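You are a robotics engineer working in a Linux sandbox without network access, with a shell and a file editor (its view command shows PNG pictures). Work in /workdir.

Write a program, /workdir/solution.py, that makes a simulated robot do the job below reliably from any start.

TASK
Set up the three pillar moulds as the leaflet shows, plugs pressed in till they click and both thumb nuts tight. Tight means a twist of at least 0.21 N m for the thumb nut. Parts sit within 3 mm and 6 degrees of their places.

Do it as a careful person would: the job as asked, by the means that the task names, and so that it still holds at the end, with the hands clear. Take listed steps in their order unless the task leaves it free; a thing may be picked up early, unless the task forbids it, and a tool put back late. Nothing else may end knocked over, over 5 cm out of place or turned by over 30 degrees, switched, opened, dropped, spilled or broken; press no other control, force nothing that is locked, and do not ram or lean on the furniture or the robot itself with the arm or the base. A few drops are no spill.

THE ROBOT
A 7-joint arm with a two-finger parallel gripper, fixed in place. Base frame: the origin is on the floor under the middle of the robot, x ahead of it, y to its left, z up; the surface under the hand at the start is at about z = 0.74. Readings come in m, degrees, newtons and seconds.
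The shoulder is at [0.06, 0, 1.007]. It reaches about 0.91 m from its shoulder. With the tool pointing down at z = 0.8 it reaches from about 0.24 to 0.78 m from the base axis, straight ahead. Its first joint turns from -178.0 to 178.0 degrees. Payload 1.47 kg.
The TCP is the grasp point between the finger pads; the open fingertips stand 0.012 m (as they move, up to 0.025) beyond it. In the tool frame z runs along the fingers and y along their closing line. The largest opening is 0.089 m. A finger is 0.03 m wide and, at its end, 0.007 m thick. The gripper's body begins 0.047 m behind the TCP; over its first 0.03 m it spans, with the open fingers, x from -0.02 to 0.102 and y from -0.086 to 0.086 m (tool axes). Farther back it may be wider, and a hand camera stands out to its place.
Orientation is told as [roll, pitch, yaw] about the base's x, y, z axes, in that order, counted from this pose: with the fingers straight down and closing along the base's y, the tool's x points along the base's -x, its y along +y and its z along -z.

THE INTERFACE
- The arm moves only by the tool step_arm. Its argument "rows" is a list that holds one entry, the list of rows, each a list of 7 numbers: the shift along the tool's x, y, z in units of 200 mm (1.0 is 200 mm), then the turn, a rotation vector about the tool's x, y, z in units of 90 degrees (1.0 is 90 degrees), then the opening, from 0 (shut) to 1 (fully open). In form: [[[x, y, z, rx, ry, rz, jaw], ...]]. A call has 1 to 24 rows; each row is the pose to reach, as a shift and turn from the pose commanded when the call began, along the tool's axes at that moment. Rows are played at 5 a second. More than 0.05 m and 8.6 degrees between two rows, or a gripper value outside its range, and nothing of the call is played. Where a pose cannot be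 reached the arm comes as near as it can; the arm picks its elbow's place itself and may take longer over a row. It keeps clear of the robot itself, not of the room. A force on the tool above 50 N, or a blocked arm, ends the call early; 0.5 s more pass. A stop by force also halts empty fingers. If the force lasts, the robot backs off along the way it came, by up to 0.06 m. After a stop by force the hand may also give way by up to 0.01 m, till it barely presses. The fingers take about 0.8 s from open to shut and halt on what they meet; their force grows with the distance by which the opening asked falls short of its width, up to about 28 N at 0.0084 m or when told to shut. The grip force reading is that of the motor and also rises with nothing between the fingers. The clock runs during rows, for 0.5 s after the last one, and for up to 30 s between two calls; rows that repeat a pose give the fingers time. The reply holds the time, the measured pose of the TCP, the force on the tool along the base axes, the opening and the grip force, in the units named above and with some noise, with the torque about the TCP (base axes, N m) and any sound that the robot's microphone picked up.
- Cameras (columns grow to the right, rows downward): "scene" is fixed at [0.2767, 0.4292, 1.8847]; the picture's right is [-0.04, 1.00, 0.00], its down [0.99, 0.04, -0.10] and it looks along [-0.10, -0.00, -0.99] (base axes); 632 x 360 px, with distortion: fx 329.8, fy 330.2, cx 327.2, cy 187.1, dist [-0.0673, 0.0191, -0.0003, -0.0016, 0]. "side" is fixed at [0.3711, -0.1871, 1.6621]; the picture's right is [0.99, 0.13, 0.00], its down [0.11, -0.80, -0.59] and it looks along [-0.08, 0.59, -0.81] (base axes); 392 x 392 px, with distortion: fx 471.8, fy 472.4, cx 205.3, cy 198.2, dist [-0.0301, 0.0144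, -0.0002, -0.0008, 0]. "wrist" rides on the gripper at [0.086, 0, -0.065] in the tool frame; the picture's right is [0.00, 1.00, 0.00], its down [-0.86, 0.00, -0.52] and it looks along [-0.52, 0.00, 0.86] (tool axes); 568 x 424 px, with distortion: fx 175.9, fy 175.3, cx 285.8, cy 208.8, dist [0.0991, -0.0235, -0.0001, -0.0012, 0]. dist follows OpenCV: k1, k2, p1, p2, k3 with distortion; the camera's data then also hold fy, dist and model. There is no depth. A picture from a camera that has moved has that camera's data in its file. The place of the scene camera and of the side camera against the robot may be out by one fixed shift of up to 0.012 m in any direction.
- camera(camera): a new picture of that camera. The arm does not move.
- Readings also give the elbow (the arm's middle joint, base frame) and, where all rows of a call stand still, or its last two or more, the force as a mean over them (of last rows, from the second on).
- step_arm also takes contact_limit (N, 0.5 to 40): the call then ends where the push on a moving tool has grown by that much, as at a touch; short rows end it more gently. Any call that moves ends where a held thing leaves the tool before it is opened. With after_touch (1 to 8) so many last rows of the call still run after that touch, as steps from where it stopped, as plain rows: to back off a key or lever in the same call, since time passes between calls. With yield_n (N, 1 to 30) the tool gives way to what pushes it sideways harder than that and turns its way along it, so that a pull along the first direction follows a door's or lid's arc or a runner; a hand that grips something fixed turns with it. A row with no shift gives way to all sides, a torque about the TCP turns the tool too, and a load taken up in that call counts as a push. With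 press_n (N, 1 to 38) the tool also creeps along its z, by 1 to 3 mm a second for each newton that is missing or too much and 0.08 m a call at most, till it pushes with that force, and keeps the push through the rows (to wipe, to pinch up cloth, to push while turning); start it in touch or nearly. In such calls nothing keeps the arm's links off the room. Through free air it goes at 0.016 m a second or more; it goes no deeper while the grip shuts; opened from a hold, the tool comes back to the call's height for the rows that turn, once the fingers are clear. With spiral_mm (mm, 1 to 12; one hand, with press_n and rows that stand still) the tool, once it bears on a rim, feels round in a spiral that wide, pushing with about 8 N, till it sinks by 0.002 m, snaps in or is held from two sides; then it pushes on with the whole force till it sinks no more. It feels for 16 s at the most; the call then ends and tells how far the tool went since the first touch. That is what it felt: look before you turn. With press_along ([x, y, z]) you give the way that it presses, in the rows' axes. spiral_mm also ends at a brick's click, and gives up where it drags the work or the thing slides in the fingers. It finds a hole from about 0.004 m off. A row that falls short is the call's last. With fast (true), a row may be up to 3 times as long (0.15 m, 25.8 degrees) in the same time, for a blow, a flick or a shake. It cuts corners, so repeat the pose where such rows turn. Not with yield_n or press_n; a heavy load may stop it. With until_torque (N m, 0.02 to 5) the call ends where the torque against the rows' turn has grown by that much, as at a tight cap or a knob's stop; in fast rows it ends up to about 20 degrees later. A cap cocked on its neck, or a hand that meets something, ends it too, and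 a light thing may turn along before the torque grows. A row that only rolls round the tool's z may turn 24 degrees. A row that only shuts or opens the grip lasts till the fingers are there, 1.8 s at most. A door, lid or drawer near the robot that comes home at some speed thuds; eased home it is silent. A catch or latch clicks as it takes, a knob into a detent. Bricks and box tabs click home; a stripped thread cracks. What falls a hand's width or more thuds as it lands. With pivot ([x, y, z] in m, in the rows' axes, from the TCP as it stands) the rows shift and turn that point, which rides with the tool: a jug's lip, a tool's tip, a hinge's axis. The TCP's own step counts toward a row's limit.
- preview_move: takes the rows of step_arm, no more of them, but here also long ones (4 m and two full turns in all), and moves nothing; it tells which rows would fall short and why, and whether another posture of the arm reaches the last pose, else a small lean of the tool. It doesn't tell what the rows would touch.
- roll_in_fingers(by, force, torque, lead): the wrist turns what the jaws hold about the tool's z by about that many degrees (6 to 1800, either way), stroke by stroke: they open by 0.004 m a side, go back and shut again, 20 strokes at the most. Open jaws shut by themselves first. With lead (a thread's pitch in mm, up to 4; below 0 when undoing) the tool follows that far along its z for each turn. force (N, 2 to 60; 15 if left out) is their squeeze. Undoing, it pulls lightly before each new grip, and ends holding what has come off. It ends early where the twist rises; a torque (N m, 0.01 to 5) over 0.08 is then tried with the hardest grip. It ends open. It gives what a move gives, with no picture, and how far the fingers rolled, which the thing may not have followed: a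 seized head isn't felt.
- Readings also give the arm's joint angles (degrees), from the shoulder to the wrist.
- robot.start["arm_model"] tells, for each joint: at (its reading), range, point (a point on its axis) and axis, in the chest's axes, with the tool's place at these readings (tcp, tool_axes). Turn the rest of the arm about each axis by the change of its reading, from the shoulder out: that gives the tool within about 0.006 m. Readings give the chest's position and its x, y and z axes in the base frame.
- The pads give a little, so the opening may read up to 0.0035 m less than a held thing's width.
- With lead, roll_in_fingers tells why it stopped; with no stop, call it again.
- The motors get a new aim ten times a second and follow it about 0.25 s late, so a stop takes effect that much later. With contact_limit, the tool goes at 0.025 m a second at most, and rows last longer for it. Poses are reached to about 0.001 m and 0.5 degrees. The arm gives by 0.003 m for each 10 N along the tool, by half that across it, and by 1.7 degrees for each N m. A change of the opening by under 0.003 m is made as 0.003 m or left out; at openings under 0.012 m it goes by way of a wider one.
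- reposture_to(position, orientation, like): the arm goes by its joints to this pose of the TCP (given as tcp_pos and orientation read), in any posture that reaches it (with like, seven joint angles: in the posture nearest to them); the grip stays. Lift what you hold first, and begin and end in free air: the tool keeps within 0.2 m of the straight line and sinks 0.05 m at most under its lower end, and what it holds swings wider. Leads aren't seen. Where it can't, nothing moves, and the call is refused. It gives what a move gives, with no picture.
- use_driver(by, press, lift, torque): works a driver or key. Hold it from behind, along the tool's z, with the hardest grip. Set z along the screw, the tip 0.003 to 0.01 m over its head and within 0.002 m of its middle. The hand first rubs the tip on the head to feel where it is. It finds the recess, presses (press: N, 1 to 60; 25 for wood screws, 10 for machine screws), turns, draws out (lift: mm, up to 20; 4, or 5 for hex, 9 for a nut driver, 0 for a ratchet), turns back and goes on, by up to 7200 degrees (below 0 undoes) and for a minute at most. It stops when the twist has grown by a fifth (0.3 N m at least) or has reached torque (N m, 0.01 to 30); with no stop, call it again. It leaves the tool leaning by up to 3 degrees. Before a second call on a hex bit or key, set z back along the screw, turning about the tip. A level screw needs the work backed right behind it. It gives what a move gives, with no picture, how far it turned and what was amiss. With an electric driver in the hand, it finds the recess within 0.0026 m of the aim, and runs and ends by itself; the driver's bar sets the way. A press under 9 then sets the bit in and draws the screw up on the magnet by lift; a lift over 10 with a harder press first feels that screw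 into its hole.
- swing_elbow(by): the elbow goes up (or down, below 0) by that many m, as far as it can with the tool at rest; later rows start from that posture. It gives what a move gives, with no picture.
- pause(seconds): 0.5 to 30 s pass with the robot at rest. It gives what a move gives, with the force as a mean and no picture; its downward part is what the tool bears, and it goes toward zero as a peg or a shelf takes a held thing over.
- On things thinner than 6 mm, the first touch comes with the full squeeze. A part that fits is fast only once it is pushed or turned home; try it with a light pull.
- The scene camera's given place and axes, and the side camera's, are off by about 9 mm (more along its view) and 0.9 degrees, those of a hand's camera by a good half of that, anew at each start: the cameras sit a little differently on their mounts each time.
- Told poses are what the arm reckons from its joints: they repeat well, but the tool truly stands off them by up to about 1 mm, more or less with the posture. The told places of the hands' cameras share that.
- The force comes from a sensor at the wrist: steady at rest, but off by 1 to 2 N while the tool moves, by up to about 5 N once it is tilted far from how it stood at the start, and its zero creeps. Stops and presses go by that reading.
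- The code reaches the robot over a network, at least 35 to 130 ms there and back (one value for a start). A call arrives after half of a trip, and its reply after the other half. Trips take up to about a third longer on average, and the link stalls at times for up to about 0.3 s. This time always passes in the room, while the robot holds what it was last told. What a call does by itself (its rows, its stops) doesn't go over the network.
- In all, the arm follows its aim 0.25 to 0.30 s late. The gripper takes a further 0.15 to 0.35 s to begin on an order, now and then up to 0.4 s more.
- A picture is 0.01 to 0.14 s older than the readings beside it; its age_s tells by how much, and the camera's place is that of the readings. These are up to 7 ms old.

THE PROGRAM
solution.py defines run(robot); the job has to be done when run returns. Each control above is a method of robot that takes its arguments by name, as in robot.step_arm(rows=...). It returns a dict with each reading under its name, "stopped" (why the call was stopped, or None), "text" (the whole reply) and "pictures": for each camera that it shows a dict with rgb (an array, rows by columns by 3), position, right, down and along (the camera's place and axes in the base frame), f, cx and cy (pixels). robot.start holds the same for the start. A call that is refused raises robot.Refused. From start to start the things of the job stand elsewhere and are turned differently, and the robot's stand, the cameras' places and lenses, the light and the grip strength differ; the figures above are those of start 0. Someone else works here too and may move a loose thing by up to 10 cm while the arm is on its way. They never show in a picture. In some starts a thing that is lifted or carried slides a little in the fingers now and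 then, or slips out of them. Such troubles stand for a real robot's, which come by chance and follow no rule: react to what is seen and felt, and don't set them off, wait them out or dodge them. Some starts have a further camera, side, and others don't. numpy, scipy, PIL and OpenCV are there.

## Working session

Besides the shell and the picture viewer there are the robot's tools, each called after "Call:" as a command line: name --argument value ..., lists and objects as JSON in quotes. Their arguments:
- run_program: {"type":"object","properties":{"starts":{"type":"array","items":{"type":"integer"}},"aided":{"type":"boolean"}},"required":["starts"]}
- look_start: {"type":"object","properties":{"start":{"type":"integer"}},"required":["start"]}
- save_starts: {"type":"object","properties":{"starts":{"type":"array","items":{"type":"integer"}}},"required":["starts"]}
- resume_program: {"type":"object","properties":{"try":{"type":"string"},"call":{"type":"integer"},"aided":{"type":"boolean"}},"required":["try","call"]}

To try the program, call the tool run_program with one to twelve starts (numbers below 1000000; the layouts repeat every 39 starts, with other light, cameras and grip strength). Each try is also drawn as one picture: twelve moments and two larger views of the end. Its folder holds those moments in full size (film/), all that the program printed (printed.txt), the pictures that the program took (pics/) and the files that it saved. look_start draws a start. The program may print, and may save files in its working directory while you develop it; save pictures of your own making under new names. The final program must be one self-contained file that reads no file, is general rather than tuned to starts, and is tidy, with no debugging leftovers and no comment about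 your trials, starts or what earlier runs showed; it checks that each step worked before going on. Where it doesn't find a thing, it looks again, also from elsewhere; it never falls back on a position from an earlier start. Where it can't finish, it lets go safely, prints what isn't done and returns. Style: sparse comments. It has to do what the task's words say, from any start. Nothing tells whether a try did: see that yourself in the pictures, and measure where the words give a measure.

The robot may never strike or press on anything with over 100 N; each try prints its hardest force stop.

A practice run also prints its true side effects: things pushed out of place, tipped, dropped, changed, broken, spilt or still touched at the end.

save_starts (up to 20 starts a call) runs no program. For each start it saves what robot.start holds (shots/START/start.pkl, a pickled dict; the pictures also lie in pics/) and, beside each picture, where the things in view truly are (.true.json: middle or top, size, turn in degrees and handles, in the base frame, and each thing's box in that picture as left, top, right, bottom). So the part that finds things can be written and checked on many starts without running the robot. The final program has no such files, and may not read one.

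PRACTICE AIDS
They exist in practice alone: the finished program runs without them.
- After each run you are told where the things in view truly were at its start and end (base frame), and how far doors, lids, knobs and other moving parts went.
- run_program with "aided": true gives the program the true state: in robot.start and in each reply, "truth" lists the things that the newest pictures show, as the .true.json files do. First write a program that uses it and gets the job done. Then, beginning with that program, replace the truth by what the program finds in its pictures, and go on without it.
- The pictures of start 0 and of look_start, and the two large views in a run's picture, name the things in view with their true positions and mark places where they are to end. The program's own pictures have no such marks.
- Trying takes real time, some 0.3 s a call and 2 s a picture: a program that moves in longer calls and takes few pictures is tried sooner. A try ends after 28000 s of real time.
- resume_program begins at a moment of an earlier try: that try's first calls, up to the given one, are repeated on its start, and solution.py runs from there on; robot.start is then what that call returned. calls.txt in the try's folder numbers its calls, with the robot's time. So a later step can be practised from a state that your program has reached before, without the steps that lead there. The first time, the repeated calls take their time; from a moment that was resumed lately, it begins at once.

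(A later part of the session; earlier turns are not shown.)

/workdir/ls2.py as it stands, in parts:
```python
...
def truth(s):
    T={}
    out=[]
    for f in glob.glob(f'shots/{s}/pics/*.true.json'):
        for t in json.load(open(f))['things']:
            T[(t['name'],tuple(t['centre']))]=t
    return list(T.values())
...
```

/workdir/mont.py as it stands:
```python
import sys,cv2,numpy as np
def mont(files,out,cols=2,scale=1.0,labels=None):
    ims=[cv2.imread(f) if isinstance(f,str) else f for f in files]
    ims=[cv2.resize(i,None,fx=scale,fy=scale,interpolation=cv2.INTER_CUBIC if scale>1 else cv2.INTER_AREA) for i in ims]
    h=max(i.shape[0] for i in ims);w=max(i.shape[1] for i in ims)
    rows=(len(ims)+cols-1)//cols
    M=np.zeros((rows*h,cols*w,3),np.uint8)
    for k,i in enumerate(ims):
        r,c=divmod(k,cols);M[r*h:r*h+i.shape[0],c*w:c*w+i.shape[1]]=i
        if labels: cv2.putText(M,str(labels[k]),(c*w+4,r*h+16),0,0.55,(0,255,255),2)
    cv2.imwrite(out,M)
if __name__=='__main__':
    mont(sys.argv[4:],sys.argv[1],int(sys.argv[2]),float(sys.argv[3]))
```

View /workdir/runs/004_start9/film.png

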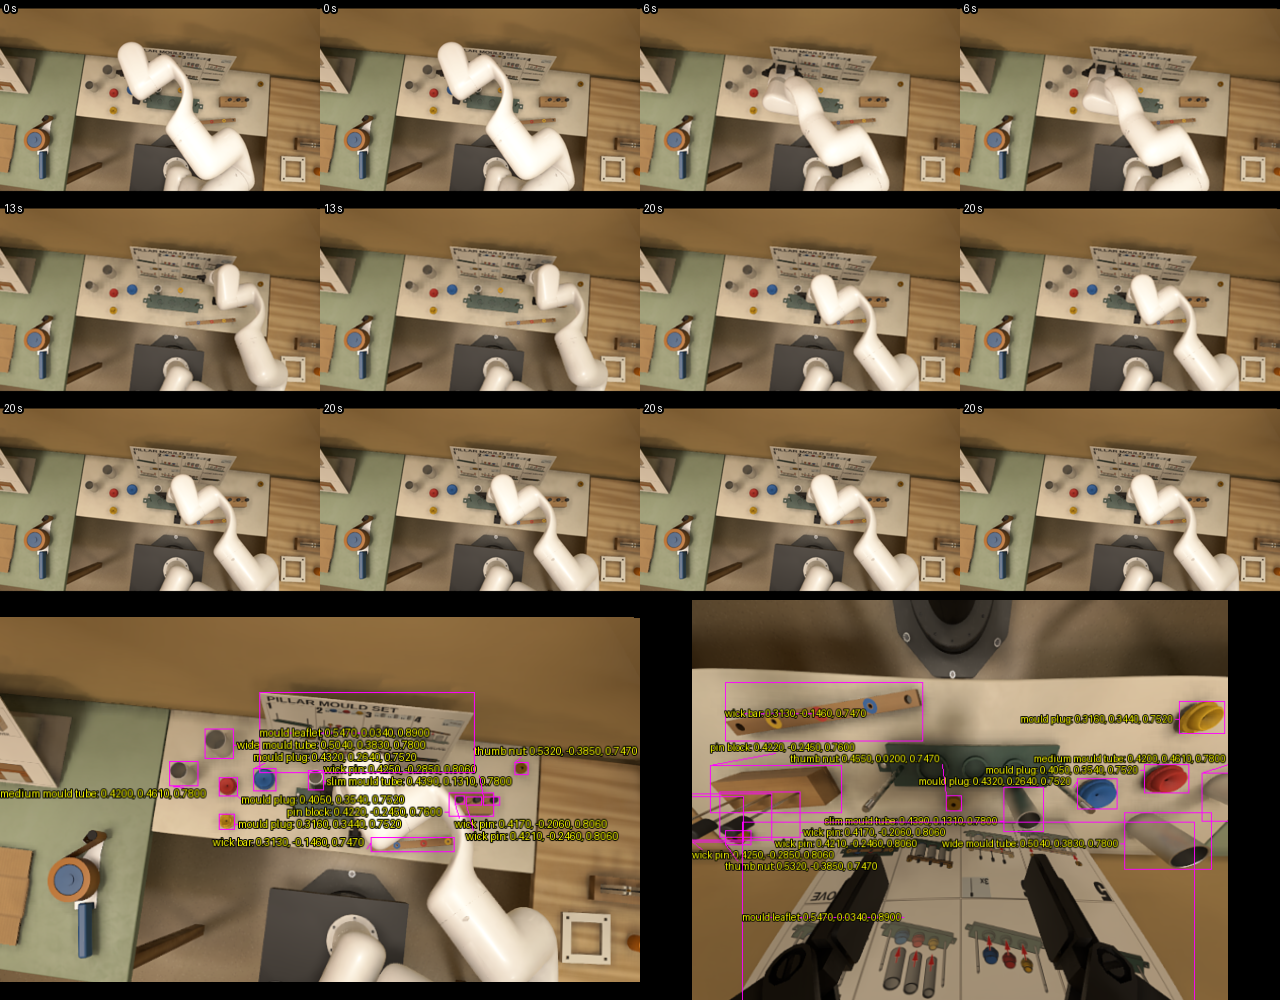

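```bash
cd /workdir; python3 -c "
from mont import *
f=lambda n: cv2.rotate(cv2.imread(f'runs/004_start9/pics/{n:03d}_wrist.png'),cv2.ROTATE_180)
mont([f(n) for n in (6,8,10,12)],'v/a.png',2,1.7)
mont([f(n) for n in (21,19,17,15)],'v/b.png',2,1.7)
mont([f(n) for n in (3,)],'v/c.png',1,3)
"
```

```text
(no output)
```

View /workdir/v/a.png

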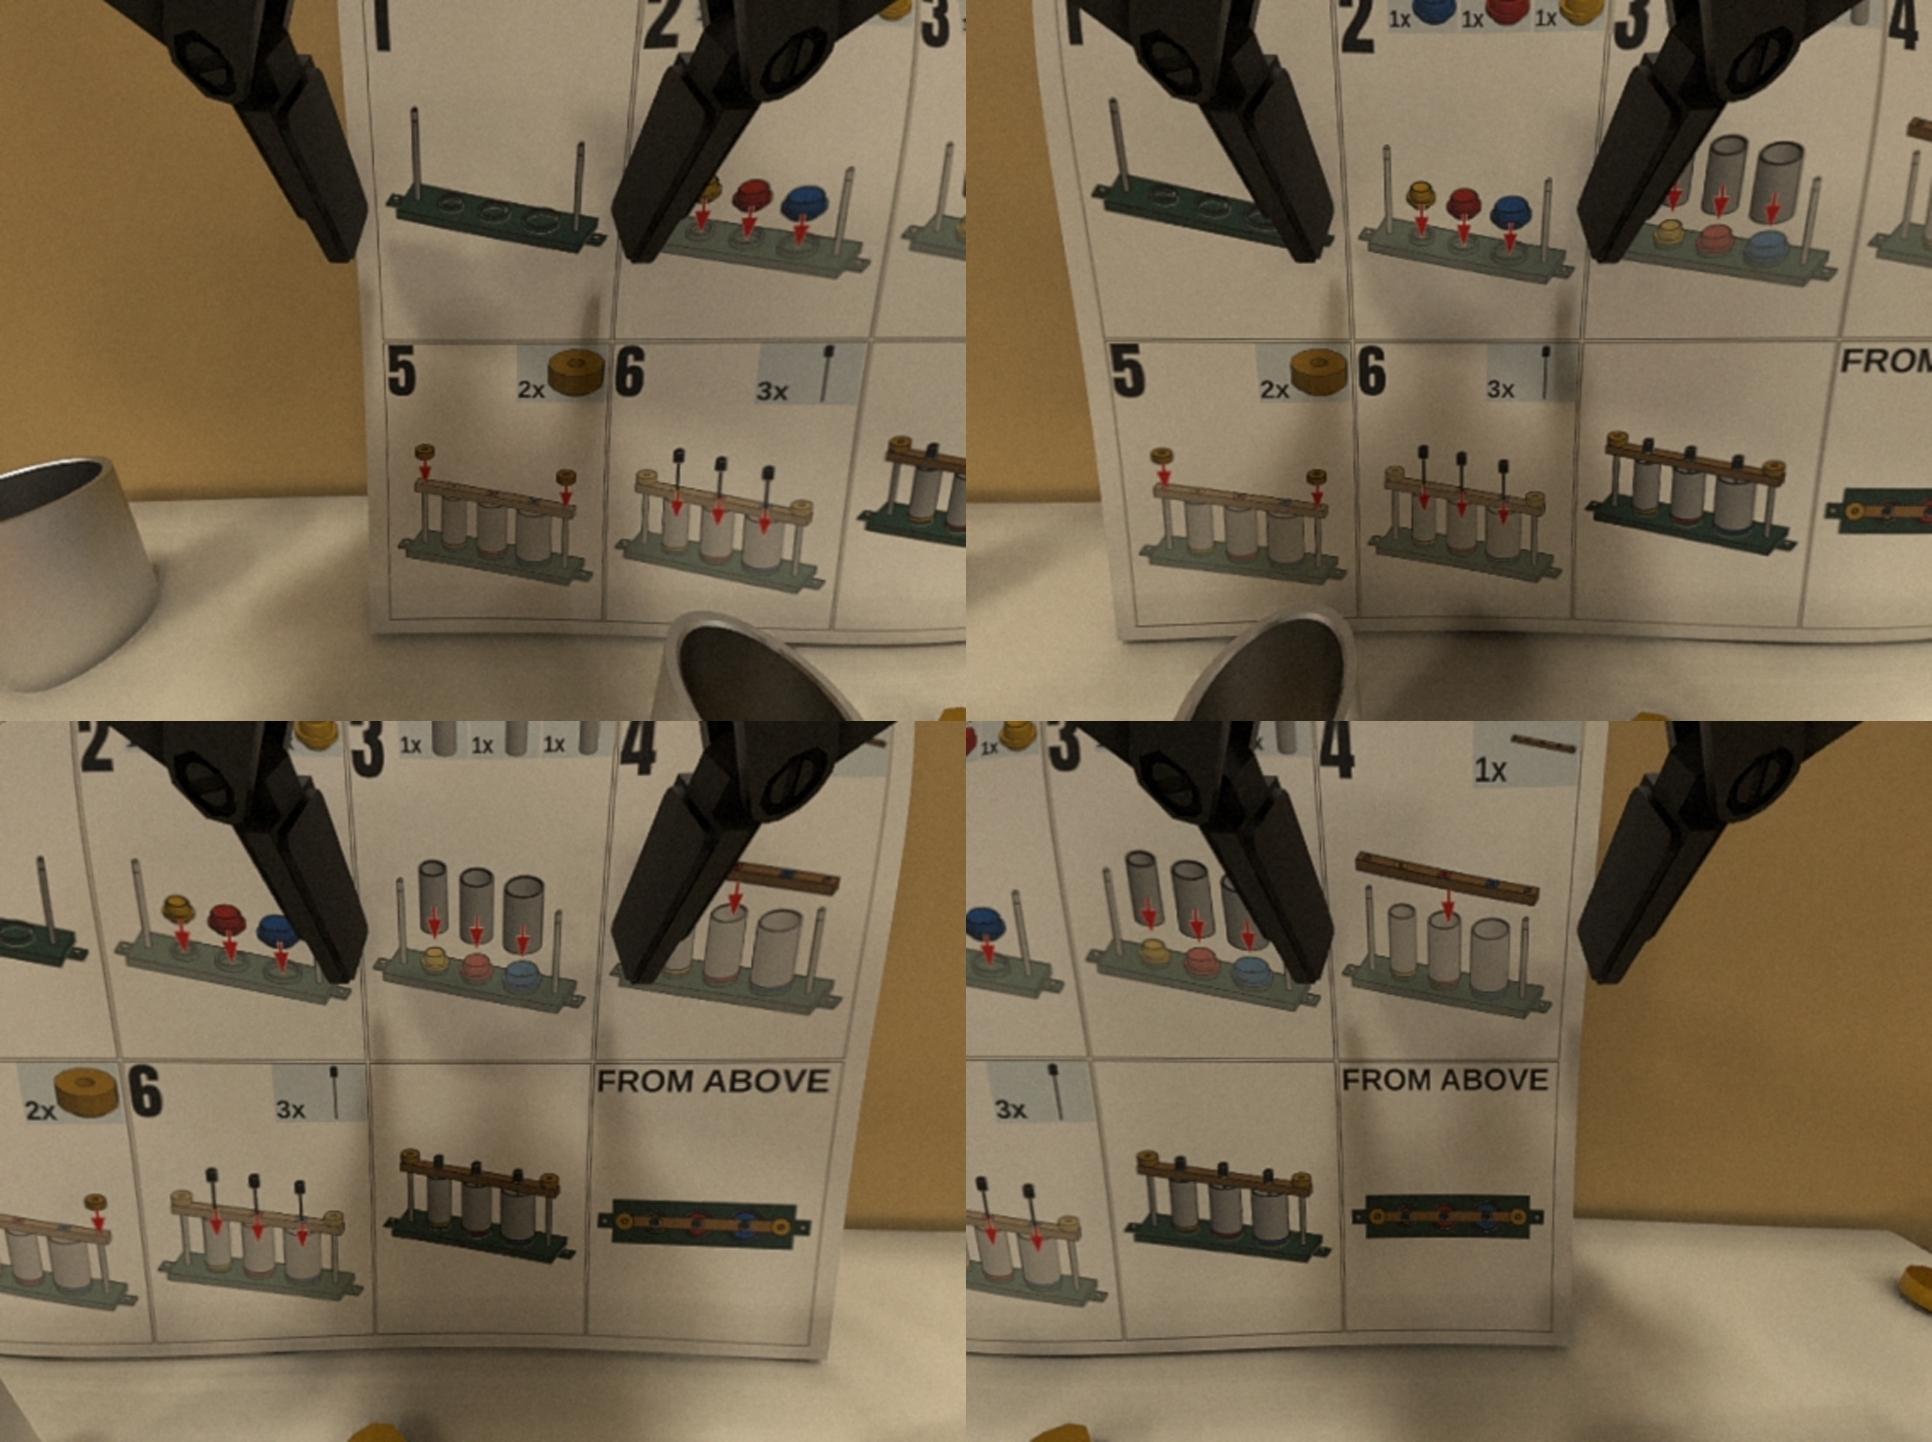

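View /workdir/v/b.png

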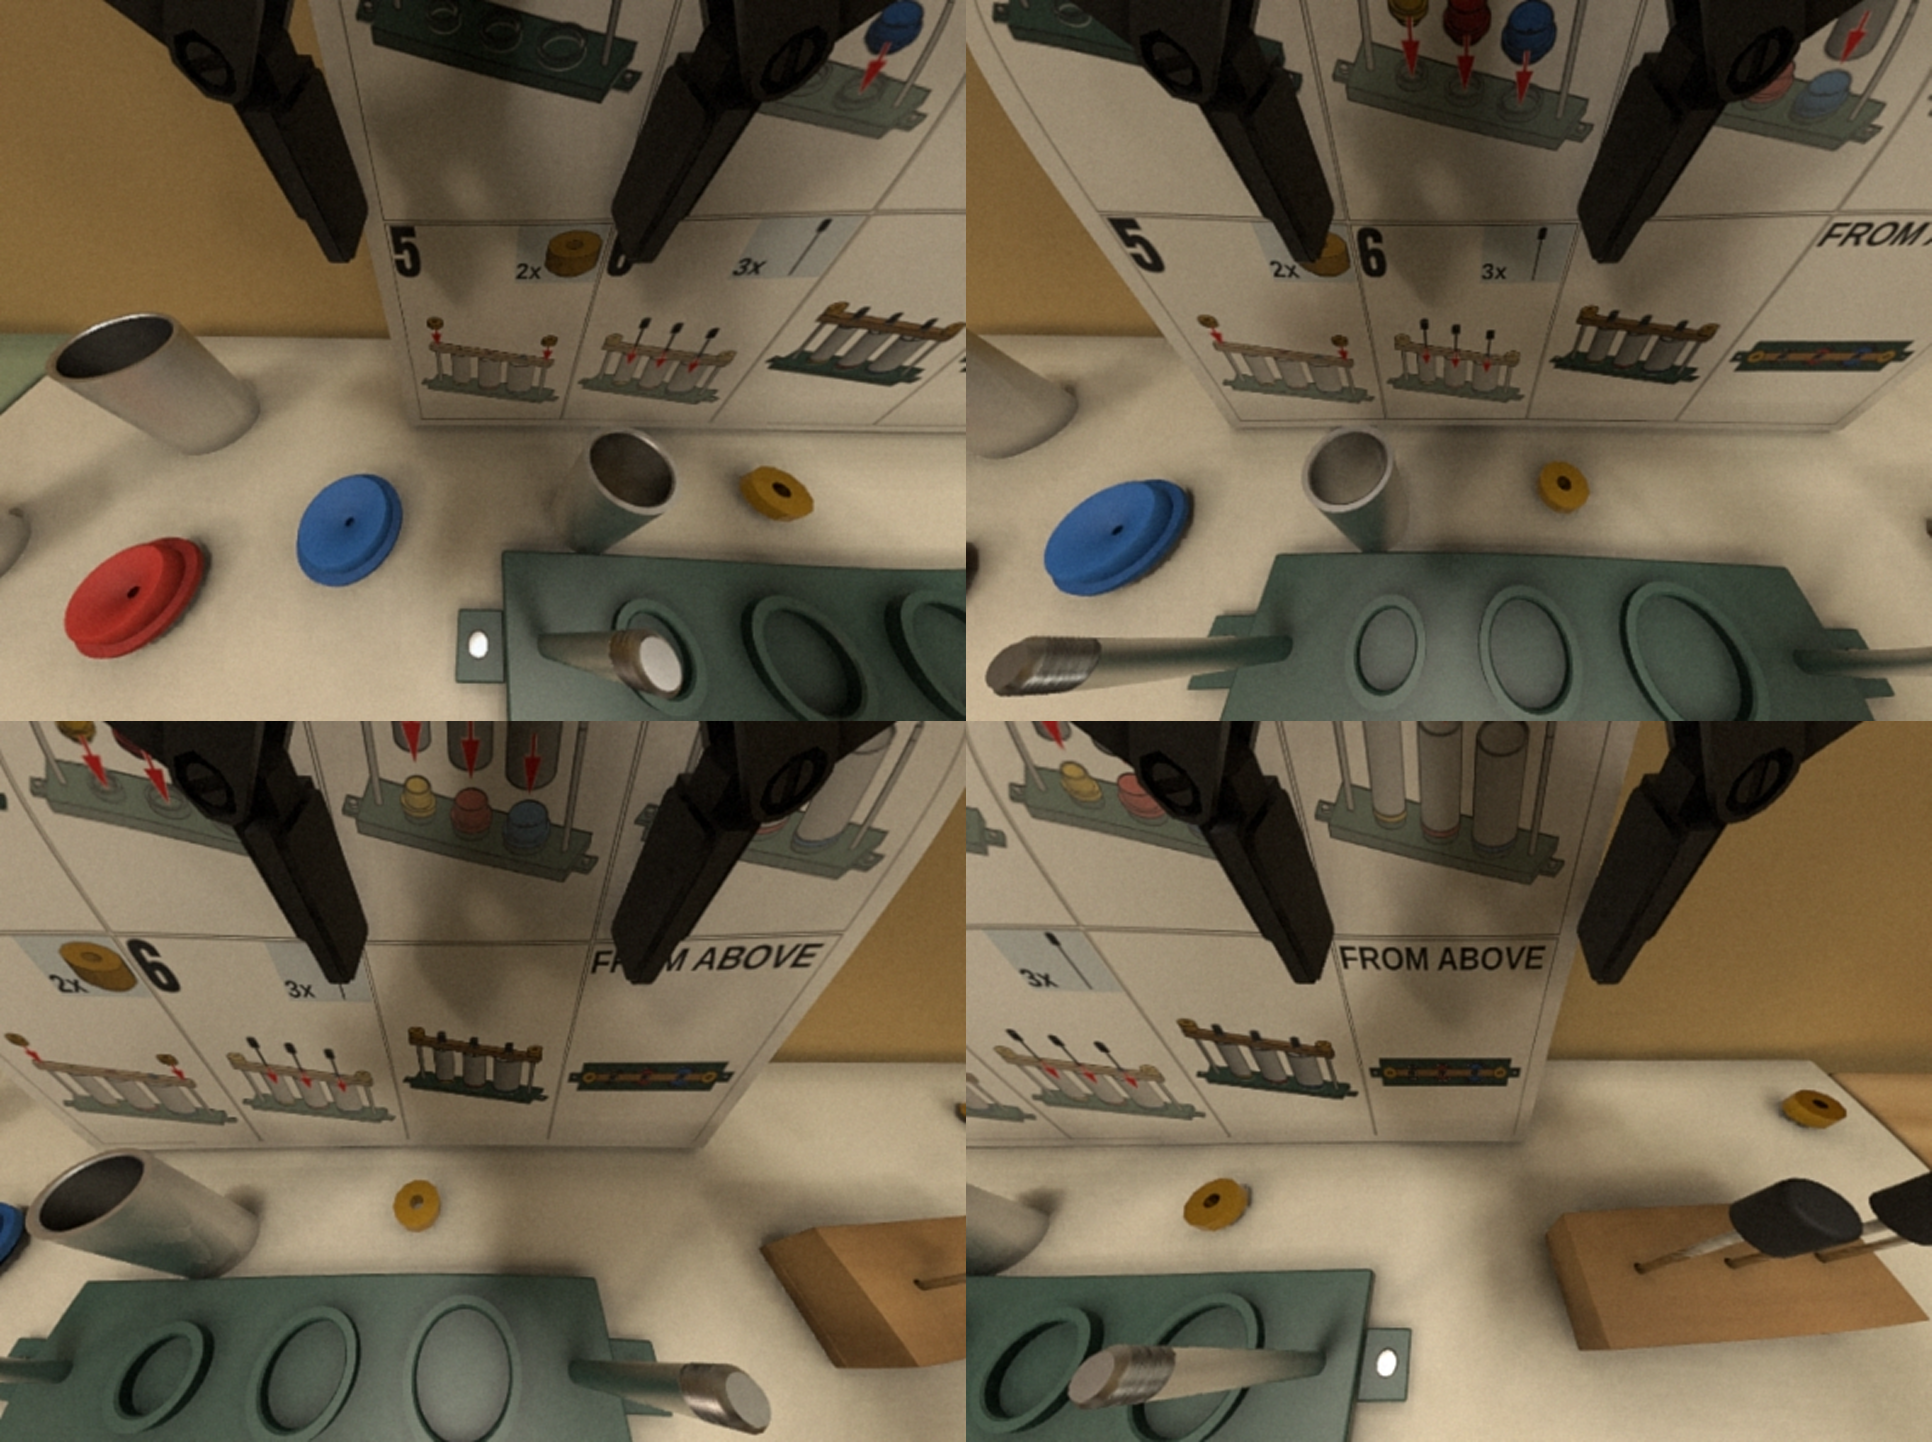

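```bash
cd /workdir; cat > geo.py <<'E'
import numpy as np, cv2, pickle, json
def project(c,P):
    P=np.asarray(P,float); d=P-c['position']
    z=d@c['along']; x=d@c['right']/z; y=d@c['down']/z
    k1,k2,p1,p2,k3=c['dist']; r2=x*x+y*y; g=1+r2*(k1+r2*(k2+r2*k3))
    u=x*g+2*p1*x*y+p2*(r2+2*x*x); v=y*g+p1*(r2+2*y*y)+2*p2*x*y
    out=np.stack([c['f']*u+c['cx'],c['fy']*v+c['cy']],-1)
    out[(z<0.01)|(r2>4.5)]=-1000
    return out
def ortho(c,o,yaw,ext,res,z):
    # rows: far->near along axis yaw ; cols: left->right
    a=np.array([np.cos(yaw),np.sin(yaw),0]); b=np.array([np.sin(yaw),-np.cos(yaw),0])
    U,V=np.meshgrid(np.arange(-ext[0],ext[0],res),np.arange(ext[1],-ext[2],-res))
    P=np.array([o[0],o[1],z])+U[...,None]*b+V[...,None]*a
    m=project(c,P).astype(np.float32)
    return cv2.remap(c['rgb'][...,::-1].copy(),m[...,0],m[...,1],cv2.INTER_CUBIC)
E
python3 - <<'E'
from geo import *; from ls2 import truth; from mont import mont
ims=[]
for s in range(39):
    d=pickle.load(open(f'shots/{s}/start.pkl','rb')); T=truth(s)
    L=[t for t in T if t['name']=='mould leaflet'][0]
    yaw=np.radians(L['yaw']+90)
    a=np.array([np.cos(yaw),np.sin(yaw)]); b=np.array([np.sin(yaw),-np.cos(yaw)])
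    o=np.array(L['centre'][:2])
    f=lambda p:'(%4d,%4d)'%(1000*(np.array(p[:2])-o)@b,1000*(np.array(p[:2])-o)@a)
    print(s,'yaw',L['yaw']+90,'rob',f([0.06,0]),'tcp',f(d['tcp_pos']),' '.join(t['name'][:1]+t['name'].split()[-1][:1]+f(t['centre']) for t in sorted(T,key=lambda t:(t['name'],t['size'])) if 'mould t' in t['name'] or 'plug' in t['name'] or 'nut' in t['name'] or 'bar' in t['name']), 'rmax %.2f rmin %.2f'%(max(np.hypot(t['centre'][0]-.06,t['centre'][1]) for t in T if 'corner' not in t['name'] and 'frame' not in t['name']),min(np.hypot(t['centre'][0]-.06,t['centre'][1]) for t in T)))
    ims.append(ortho(d['pictures']['side'],o,yaw,(0.62,0.1,0.36),0.002,0.745))
mont(ims[:21],'v/a.png',3,1,list(range(21))); mont(ims[21:],'v/b.png',3,1,list(range(21,39)))
E
```

```text
0 yaw 44.0 rob ( 197,-599) tcp ( -41,-243) mt(-188,-115) mp(  -6, -92) mp(-388,-120) mp(-308,-112) st(   4,-242) tn( 272,   6) tn( 393, -25) wb( 271,-180) wt(-394, -42) rmax 0.81 rmin 0.41Traceback (most recent call last):
  File "<stdin>", line 5, in <module>
IndexError: list index out of range
```

View /workdir/v/a.png

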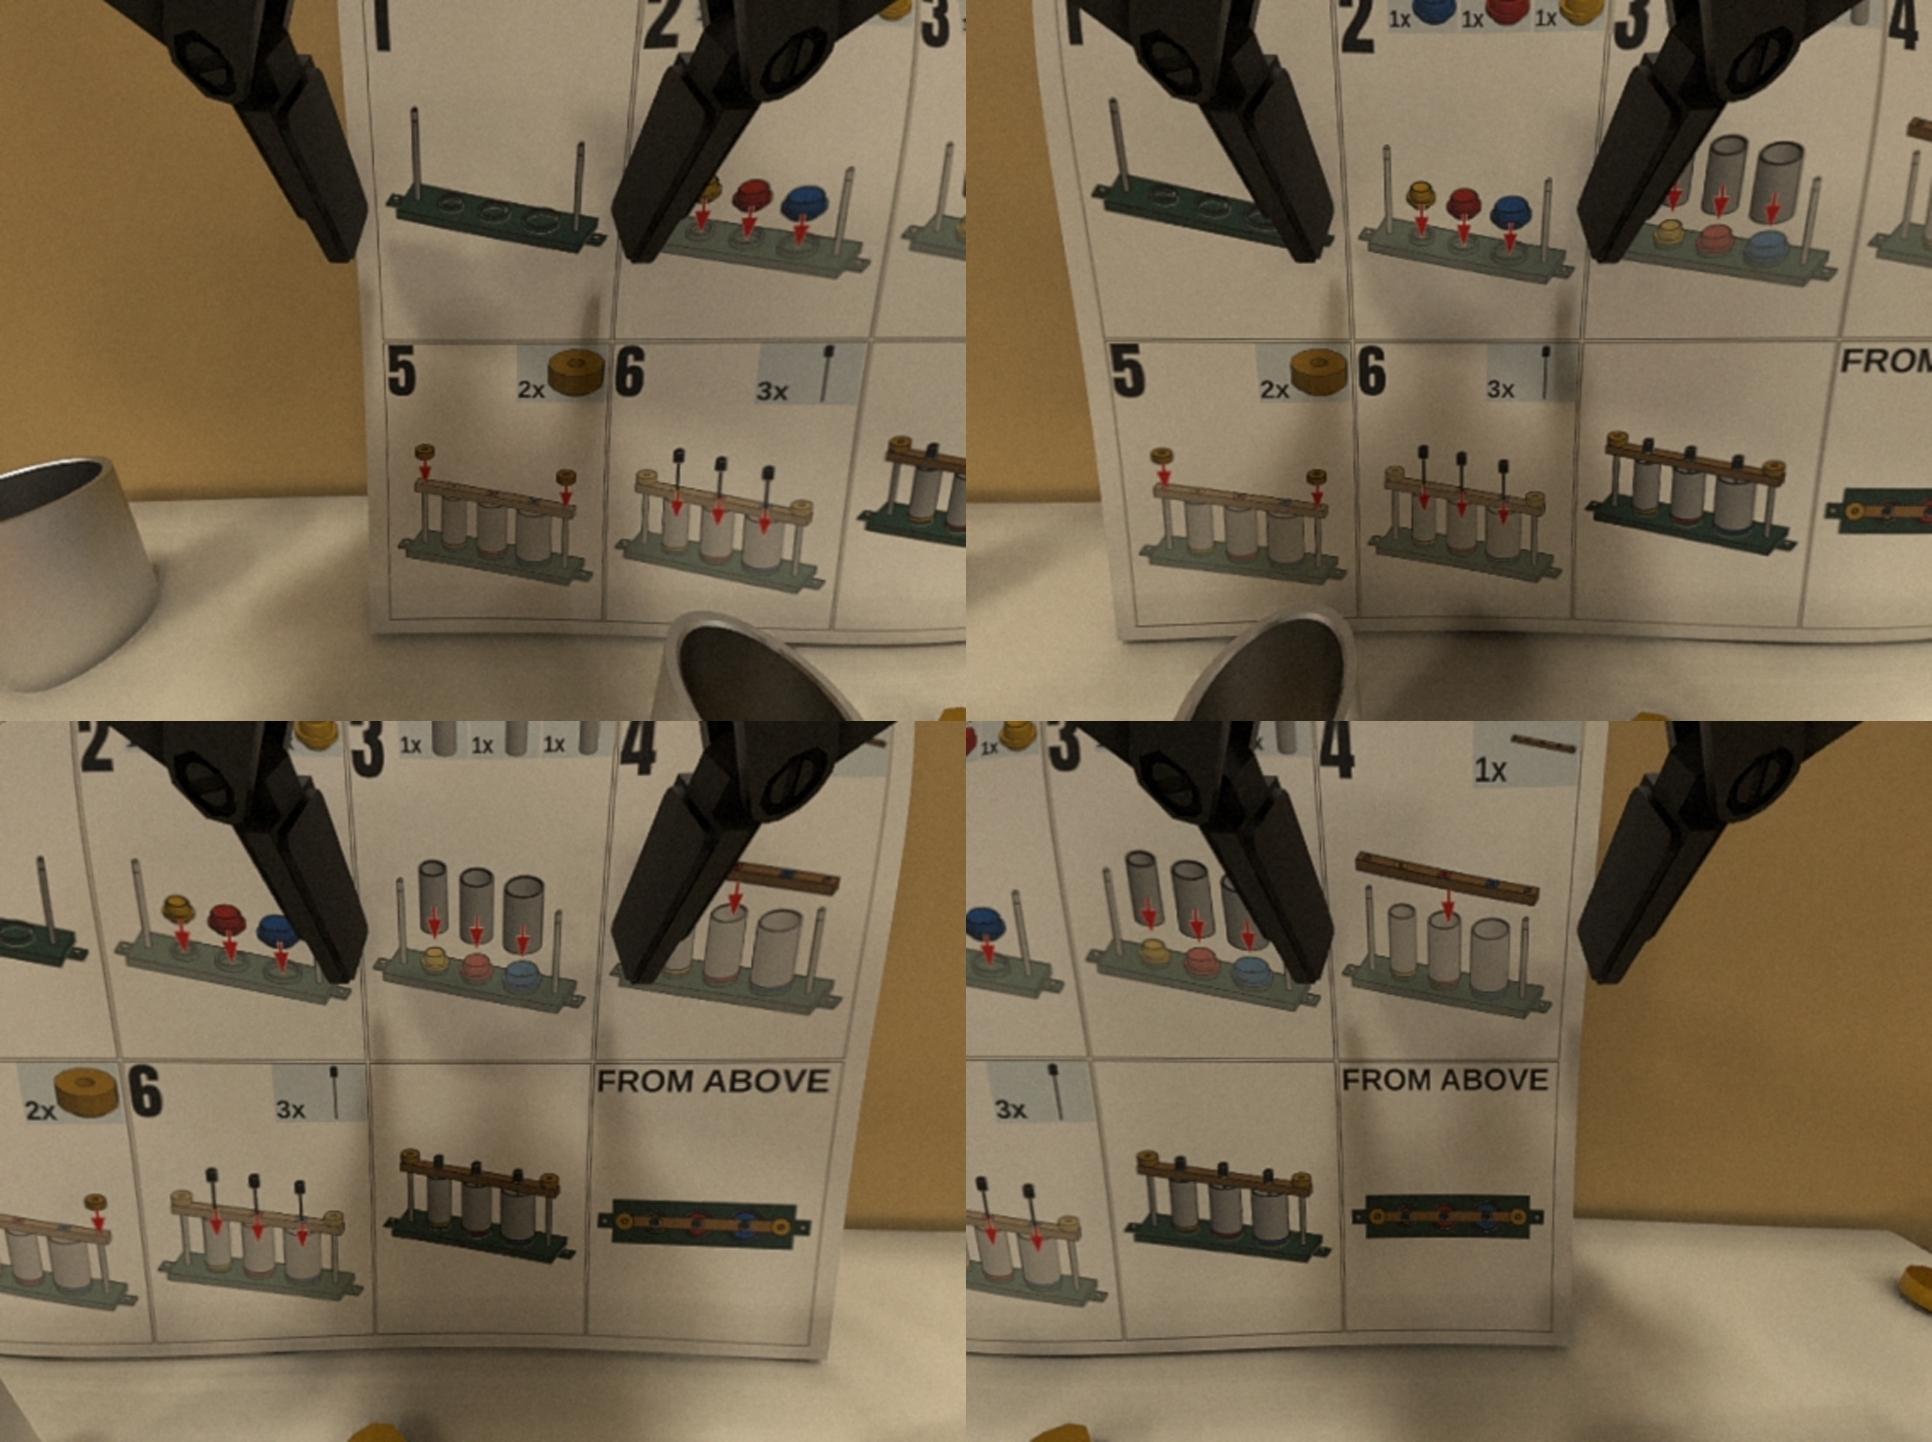

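```bash
cd /workdir; cat > lay.py <<'E'
from geo import *; from ls2 import truth; from mont import mont
def coarse_base(c):
    im=ortho(c,(0.3,0.1),0,(0.8,0.6,0.6),0.002,0.752).astype(np.float32)
    im=cv2.GaussianBlur(im,(0,0),1)
    b,g,r=im[...,0],im[...,1],im[...,2]
    m=((g>r*1.08+2)&(b>r*0.85)&(g>b*0.95)).astype(np.uint8)
    m=cv2.morphologyEx(m,cv2.MORPH_CLOSE,np.ones((7,7),np.uint8))
    m=cv2.morphologyEx(m,cv2.MORPH_OPEN,np.ones((5,5),np.uint8))
    best=None
    for k in cv2.findContours(m,cv2.RETR_EXTERNAL,cv2.CHAIN_APPROX_NONE)[0]:
        (x,y),(w,h),a=cv2.minAreaRect(k)
        if w<h: w,h,a=h,w,a+90
        e=abs(w*2-270)+abs(h*2-80)
        if best is None or e<best[0]: best=(e,np.array([0.9-y*0.002,0.9-x*0.002]),np.radians(-a),w*2,h*2)
    return best
if __name__=='__main__':
  ims=[];B={}
  for s in range(39):
    d=pickle.load(open(f'shots/{s}/start.pkl','rb')); T=truth(s)
    e,o,yaw,w,h=min([b for b in (coarse_base(c) for c in d['pictures'].values()) if b],key=lambda b:b[0])
    if np.cos(yaw)*(o[0]-.06)+np.sin(yaw)*o[1]<0: yaw+=np.pi
    yaw=(yaw+np.pi)%(2*np.pi)-np.pi
    B[s]=(o,yaw)
    a=np.array([np.cos(yaw),np.sin(yaw)]); b=np.array([np.sin(yaw),-np.cos(yaw)])
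    f=lambda p:'(%d,%d)'%(1000*(np.array(p[:2])-o)@b,1000*(np.array(p[:2])-o)@a)
    T=[t for t in T if 'corner' not in t['name'] and 'frame' not in t['name']]
    L=[f(t['centre'])+'%d'%(t['yaw']+90-np.degrees(yaw)) for t in T if 'leaflet' in t['name']]
    print(s,'e%d yaw %d'%(e,np.degrees(yaw)),'rob',f([0.06,0]),'tcp',f(d['tcp_pos']),'leaf',L, 'rmax %.2f rmin %.2f'%(max(np.hypot(t['centre'][0]-.06,t['centre'][1]) for t in T),min(np.hypot(t['centre'][0]-.06,t['centre'][1]) for t in T)))
    ims.append(ortho(d['pictures']['side'],o,yaw,(0.62,0.22,0.18),0.002,0.745))
  pickle.dump(B,open('bases.pkl','wb'))
  mont(ims[:21],'v/l1.png',3,1,list(range(21))); mont(ims[21:],'v/l2.png',3,1,list(range(21,39)))
E
python3 lay.py
```

```text
0 e19 yaw 45 rob (178,-436) tcp (-54,-77) leaf ['(-8,165)-1'] rmax 0.81 rmin 0.41
1 e20 yaw 45 rob (88,-438) tcp (-195,-189) leaf [] rmax 0.75 rmin 0.41
2 e12 yaw 45 rob (164,-482) tcp (-46,-171) leaf ['(-23,170)0'] rmax 0.80 rmin 0.44
3 e21 yaw 45 rob (-8,-380) tcp (117,-69) leaf ['(54,168)0'] rmax 0.63 rmin 0.34
4 e22 yaw 45 rob (24,-478) tcp (-72,-74) leaf ['(-5,167)1'] rmax 0.72 rmin 0.44
5 e22 yaw 45 rob (45,-463) tcp (36,14) leaf ['(-21,119)6'] rmax 0.66 rmin 0.39
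6 e24 yaw 45 rob (108,-461) tcp (-198,-100) leaf ['(26,138)-1'] rmax 0.69 rmin 0.50
7 e22 yaw 44 rob (51,-407) tcp (335,-233) leaf [] rmax 0.67 rmin 0.32
8 e19 yaw 45 rob (92,-397) tcp (23,93) leaf ['(4,155)0'] rmax 0.72 rmin 0.41
9 e22 yaw 0 rob (41,-323) tcp (-135,41) leaf ['(7,164)1'] rmax 0.61 rmin 0.29
10 e33 yaw 45 rob (46,-393) tcp (49,-49) leaf ['(85,126)0'] rmax 0.71 rmin 0.33
11 e20 yaw 45 rob (201,-400) tcp (-130,-14) leaf ['(-2,132)2'] rmax 0.78 rmin 0.35
12 e14 yaw 0 rob (-65,-342) tcp (-105,-14) leaf ['(-15,143)0'] rmax 0.63 rmin 0.26
13 e18 yaw 0 rob (137,-477) tcp (-245,-217) leaf [] rmax 0.75 rmin 0.45
14 e34 yaw 45 rob (101,-392) tcp (35,98) leaf ['(72,159)1'] rmax 0.70 rmin 0.35
15 e18 yaw 0 rob (52,-332) tcp (320,18) leaf ['(2,153)0'] rmax 0.59 rmin 0.29
16 e14 yaw 0 rob (102,-319) tcp (400,64) leaf ['(35,151)2'] rmax 0.67 rmin 0.26
17 e20 yaw 0 rob (-132,-528) tcp (-287,-177) leaf [] rmax 0.85 rmin 0.48
18 e23 yaw 45 rob (72,-444) tcp (182,25) leaf ['(13,132)0'] rmax 0.72 rmin 0.38
19 e18 yaw 46 rob (98,-446) tcp (-9,24) leaf ['(-54,132)-7'] rmax 0.68 rmin 0.35
20 e18 yaw -45 rob (65,-530) tcp (-136,-265) leaf [] rmax 0.81 rmin 0.53
21 e10 yaw 44 rob (54,-473) tcp (-264,-197) leaf [] rmax 0.80 rmin 0.42
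22 e167 yaw 32 rob (136,-489) tcp (-110,-60) leaf ['(-97,120)13'] rmax 0.76 rmin 0.44
23 e18 yaw 0 rob (90,-427) tcp (313,-7) leaf ['(-5,142)-3'] rmax 0.75 rmin 0.38
24 e22 yaw 0 rob (-45,-327) tcp (-295,2) leaf ['(26,145)0'] rmax 0.60 rmin 0.38
25 e23 yaw 45 rob (25,-497) tcp (-134,-31) leaf ['(-16,154)0'] rmax 0.75 rmin 0.43
26 e17 yaw 45 rob (50,-441) tcp (142,-13) leaf ['(42,144)-2'] rmax 0.73 rmin 0.41
27 e16 yaw 45 rob (144,-441) tcp (140,-23) leaf ['(12,130)-2'] rmax 0.77 rmin 0.38
28 e28 yaw 0 rob (-45,-372) tcp (-111,23) leaf ['(-10,161)0'] rmax 0.62 rmin 0.34
29 e30 yaw 45 rob (190,-443) tcp (-91,-127) leaf ['(22,145)-1'] rmax 0.76 rmin 0.39
30 e17 yaw 44 rob (47,-483) tcp (-100,-110) leaf ['(0,167)0'] rmax 0.73 rmin 0.43
31 e16 yaw 0 rob (154,-425) tcp (-179,-247) leaf [] rmax 0.76 rmin 0.40
32 e20 yaw 45 rob (0,-499) tcp (-94,-54) leaf ['(107,153)0'] rmax 0.73 rmin 0.41
33 e22 yaw 44 rob (212,-441) tcp (423,-96) leaf [] rmax 0.76 rmin 0.39
34 e21 yaw 45 rob (147,-414) tcp (351,-146) leaf [] rmax 0.66 rmin 0.32
35 e32 yaw 0 rob (101,-514) tcp (8,-192) leaf [] rmax 0.84 rmin 0.50
36 e21 yaw 44 rob (104,-362) tcp (70,128) leaf ['(23,172)0'] rmax 0.64 rmin 0.38
37 e18 yaw 45 rob (145,-495) tcp (-273,-268) leaf [] rmax 0.76 rmin 0.43
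38 e22 yaw 45 rob (84,-375) tcp (190,-55) leaf ['(16,180)0'] rmax 0.71 rmin 0.34
```

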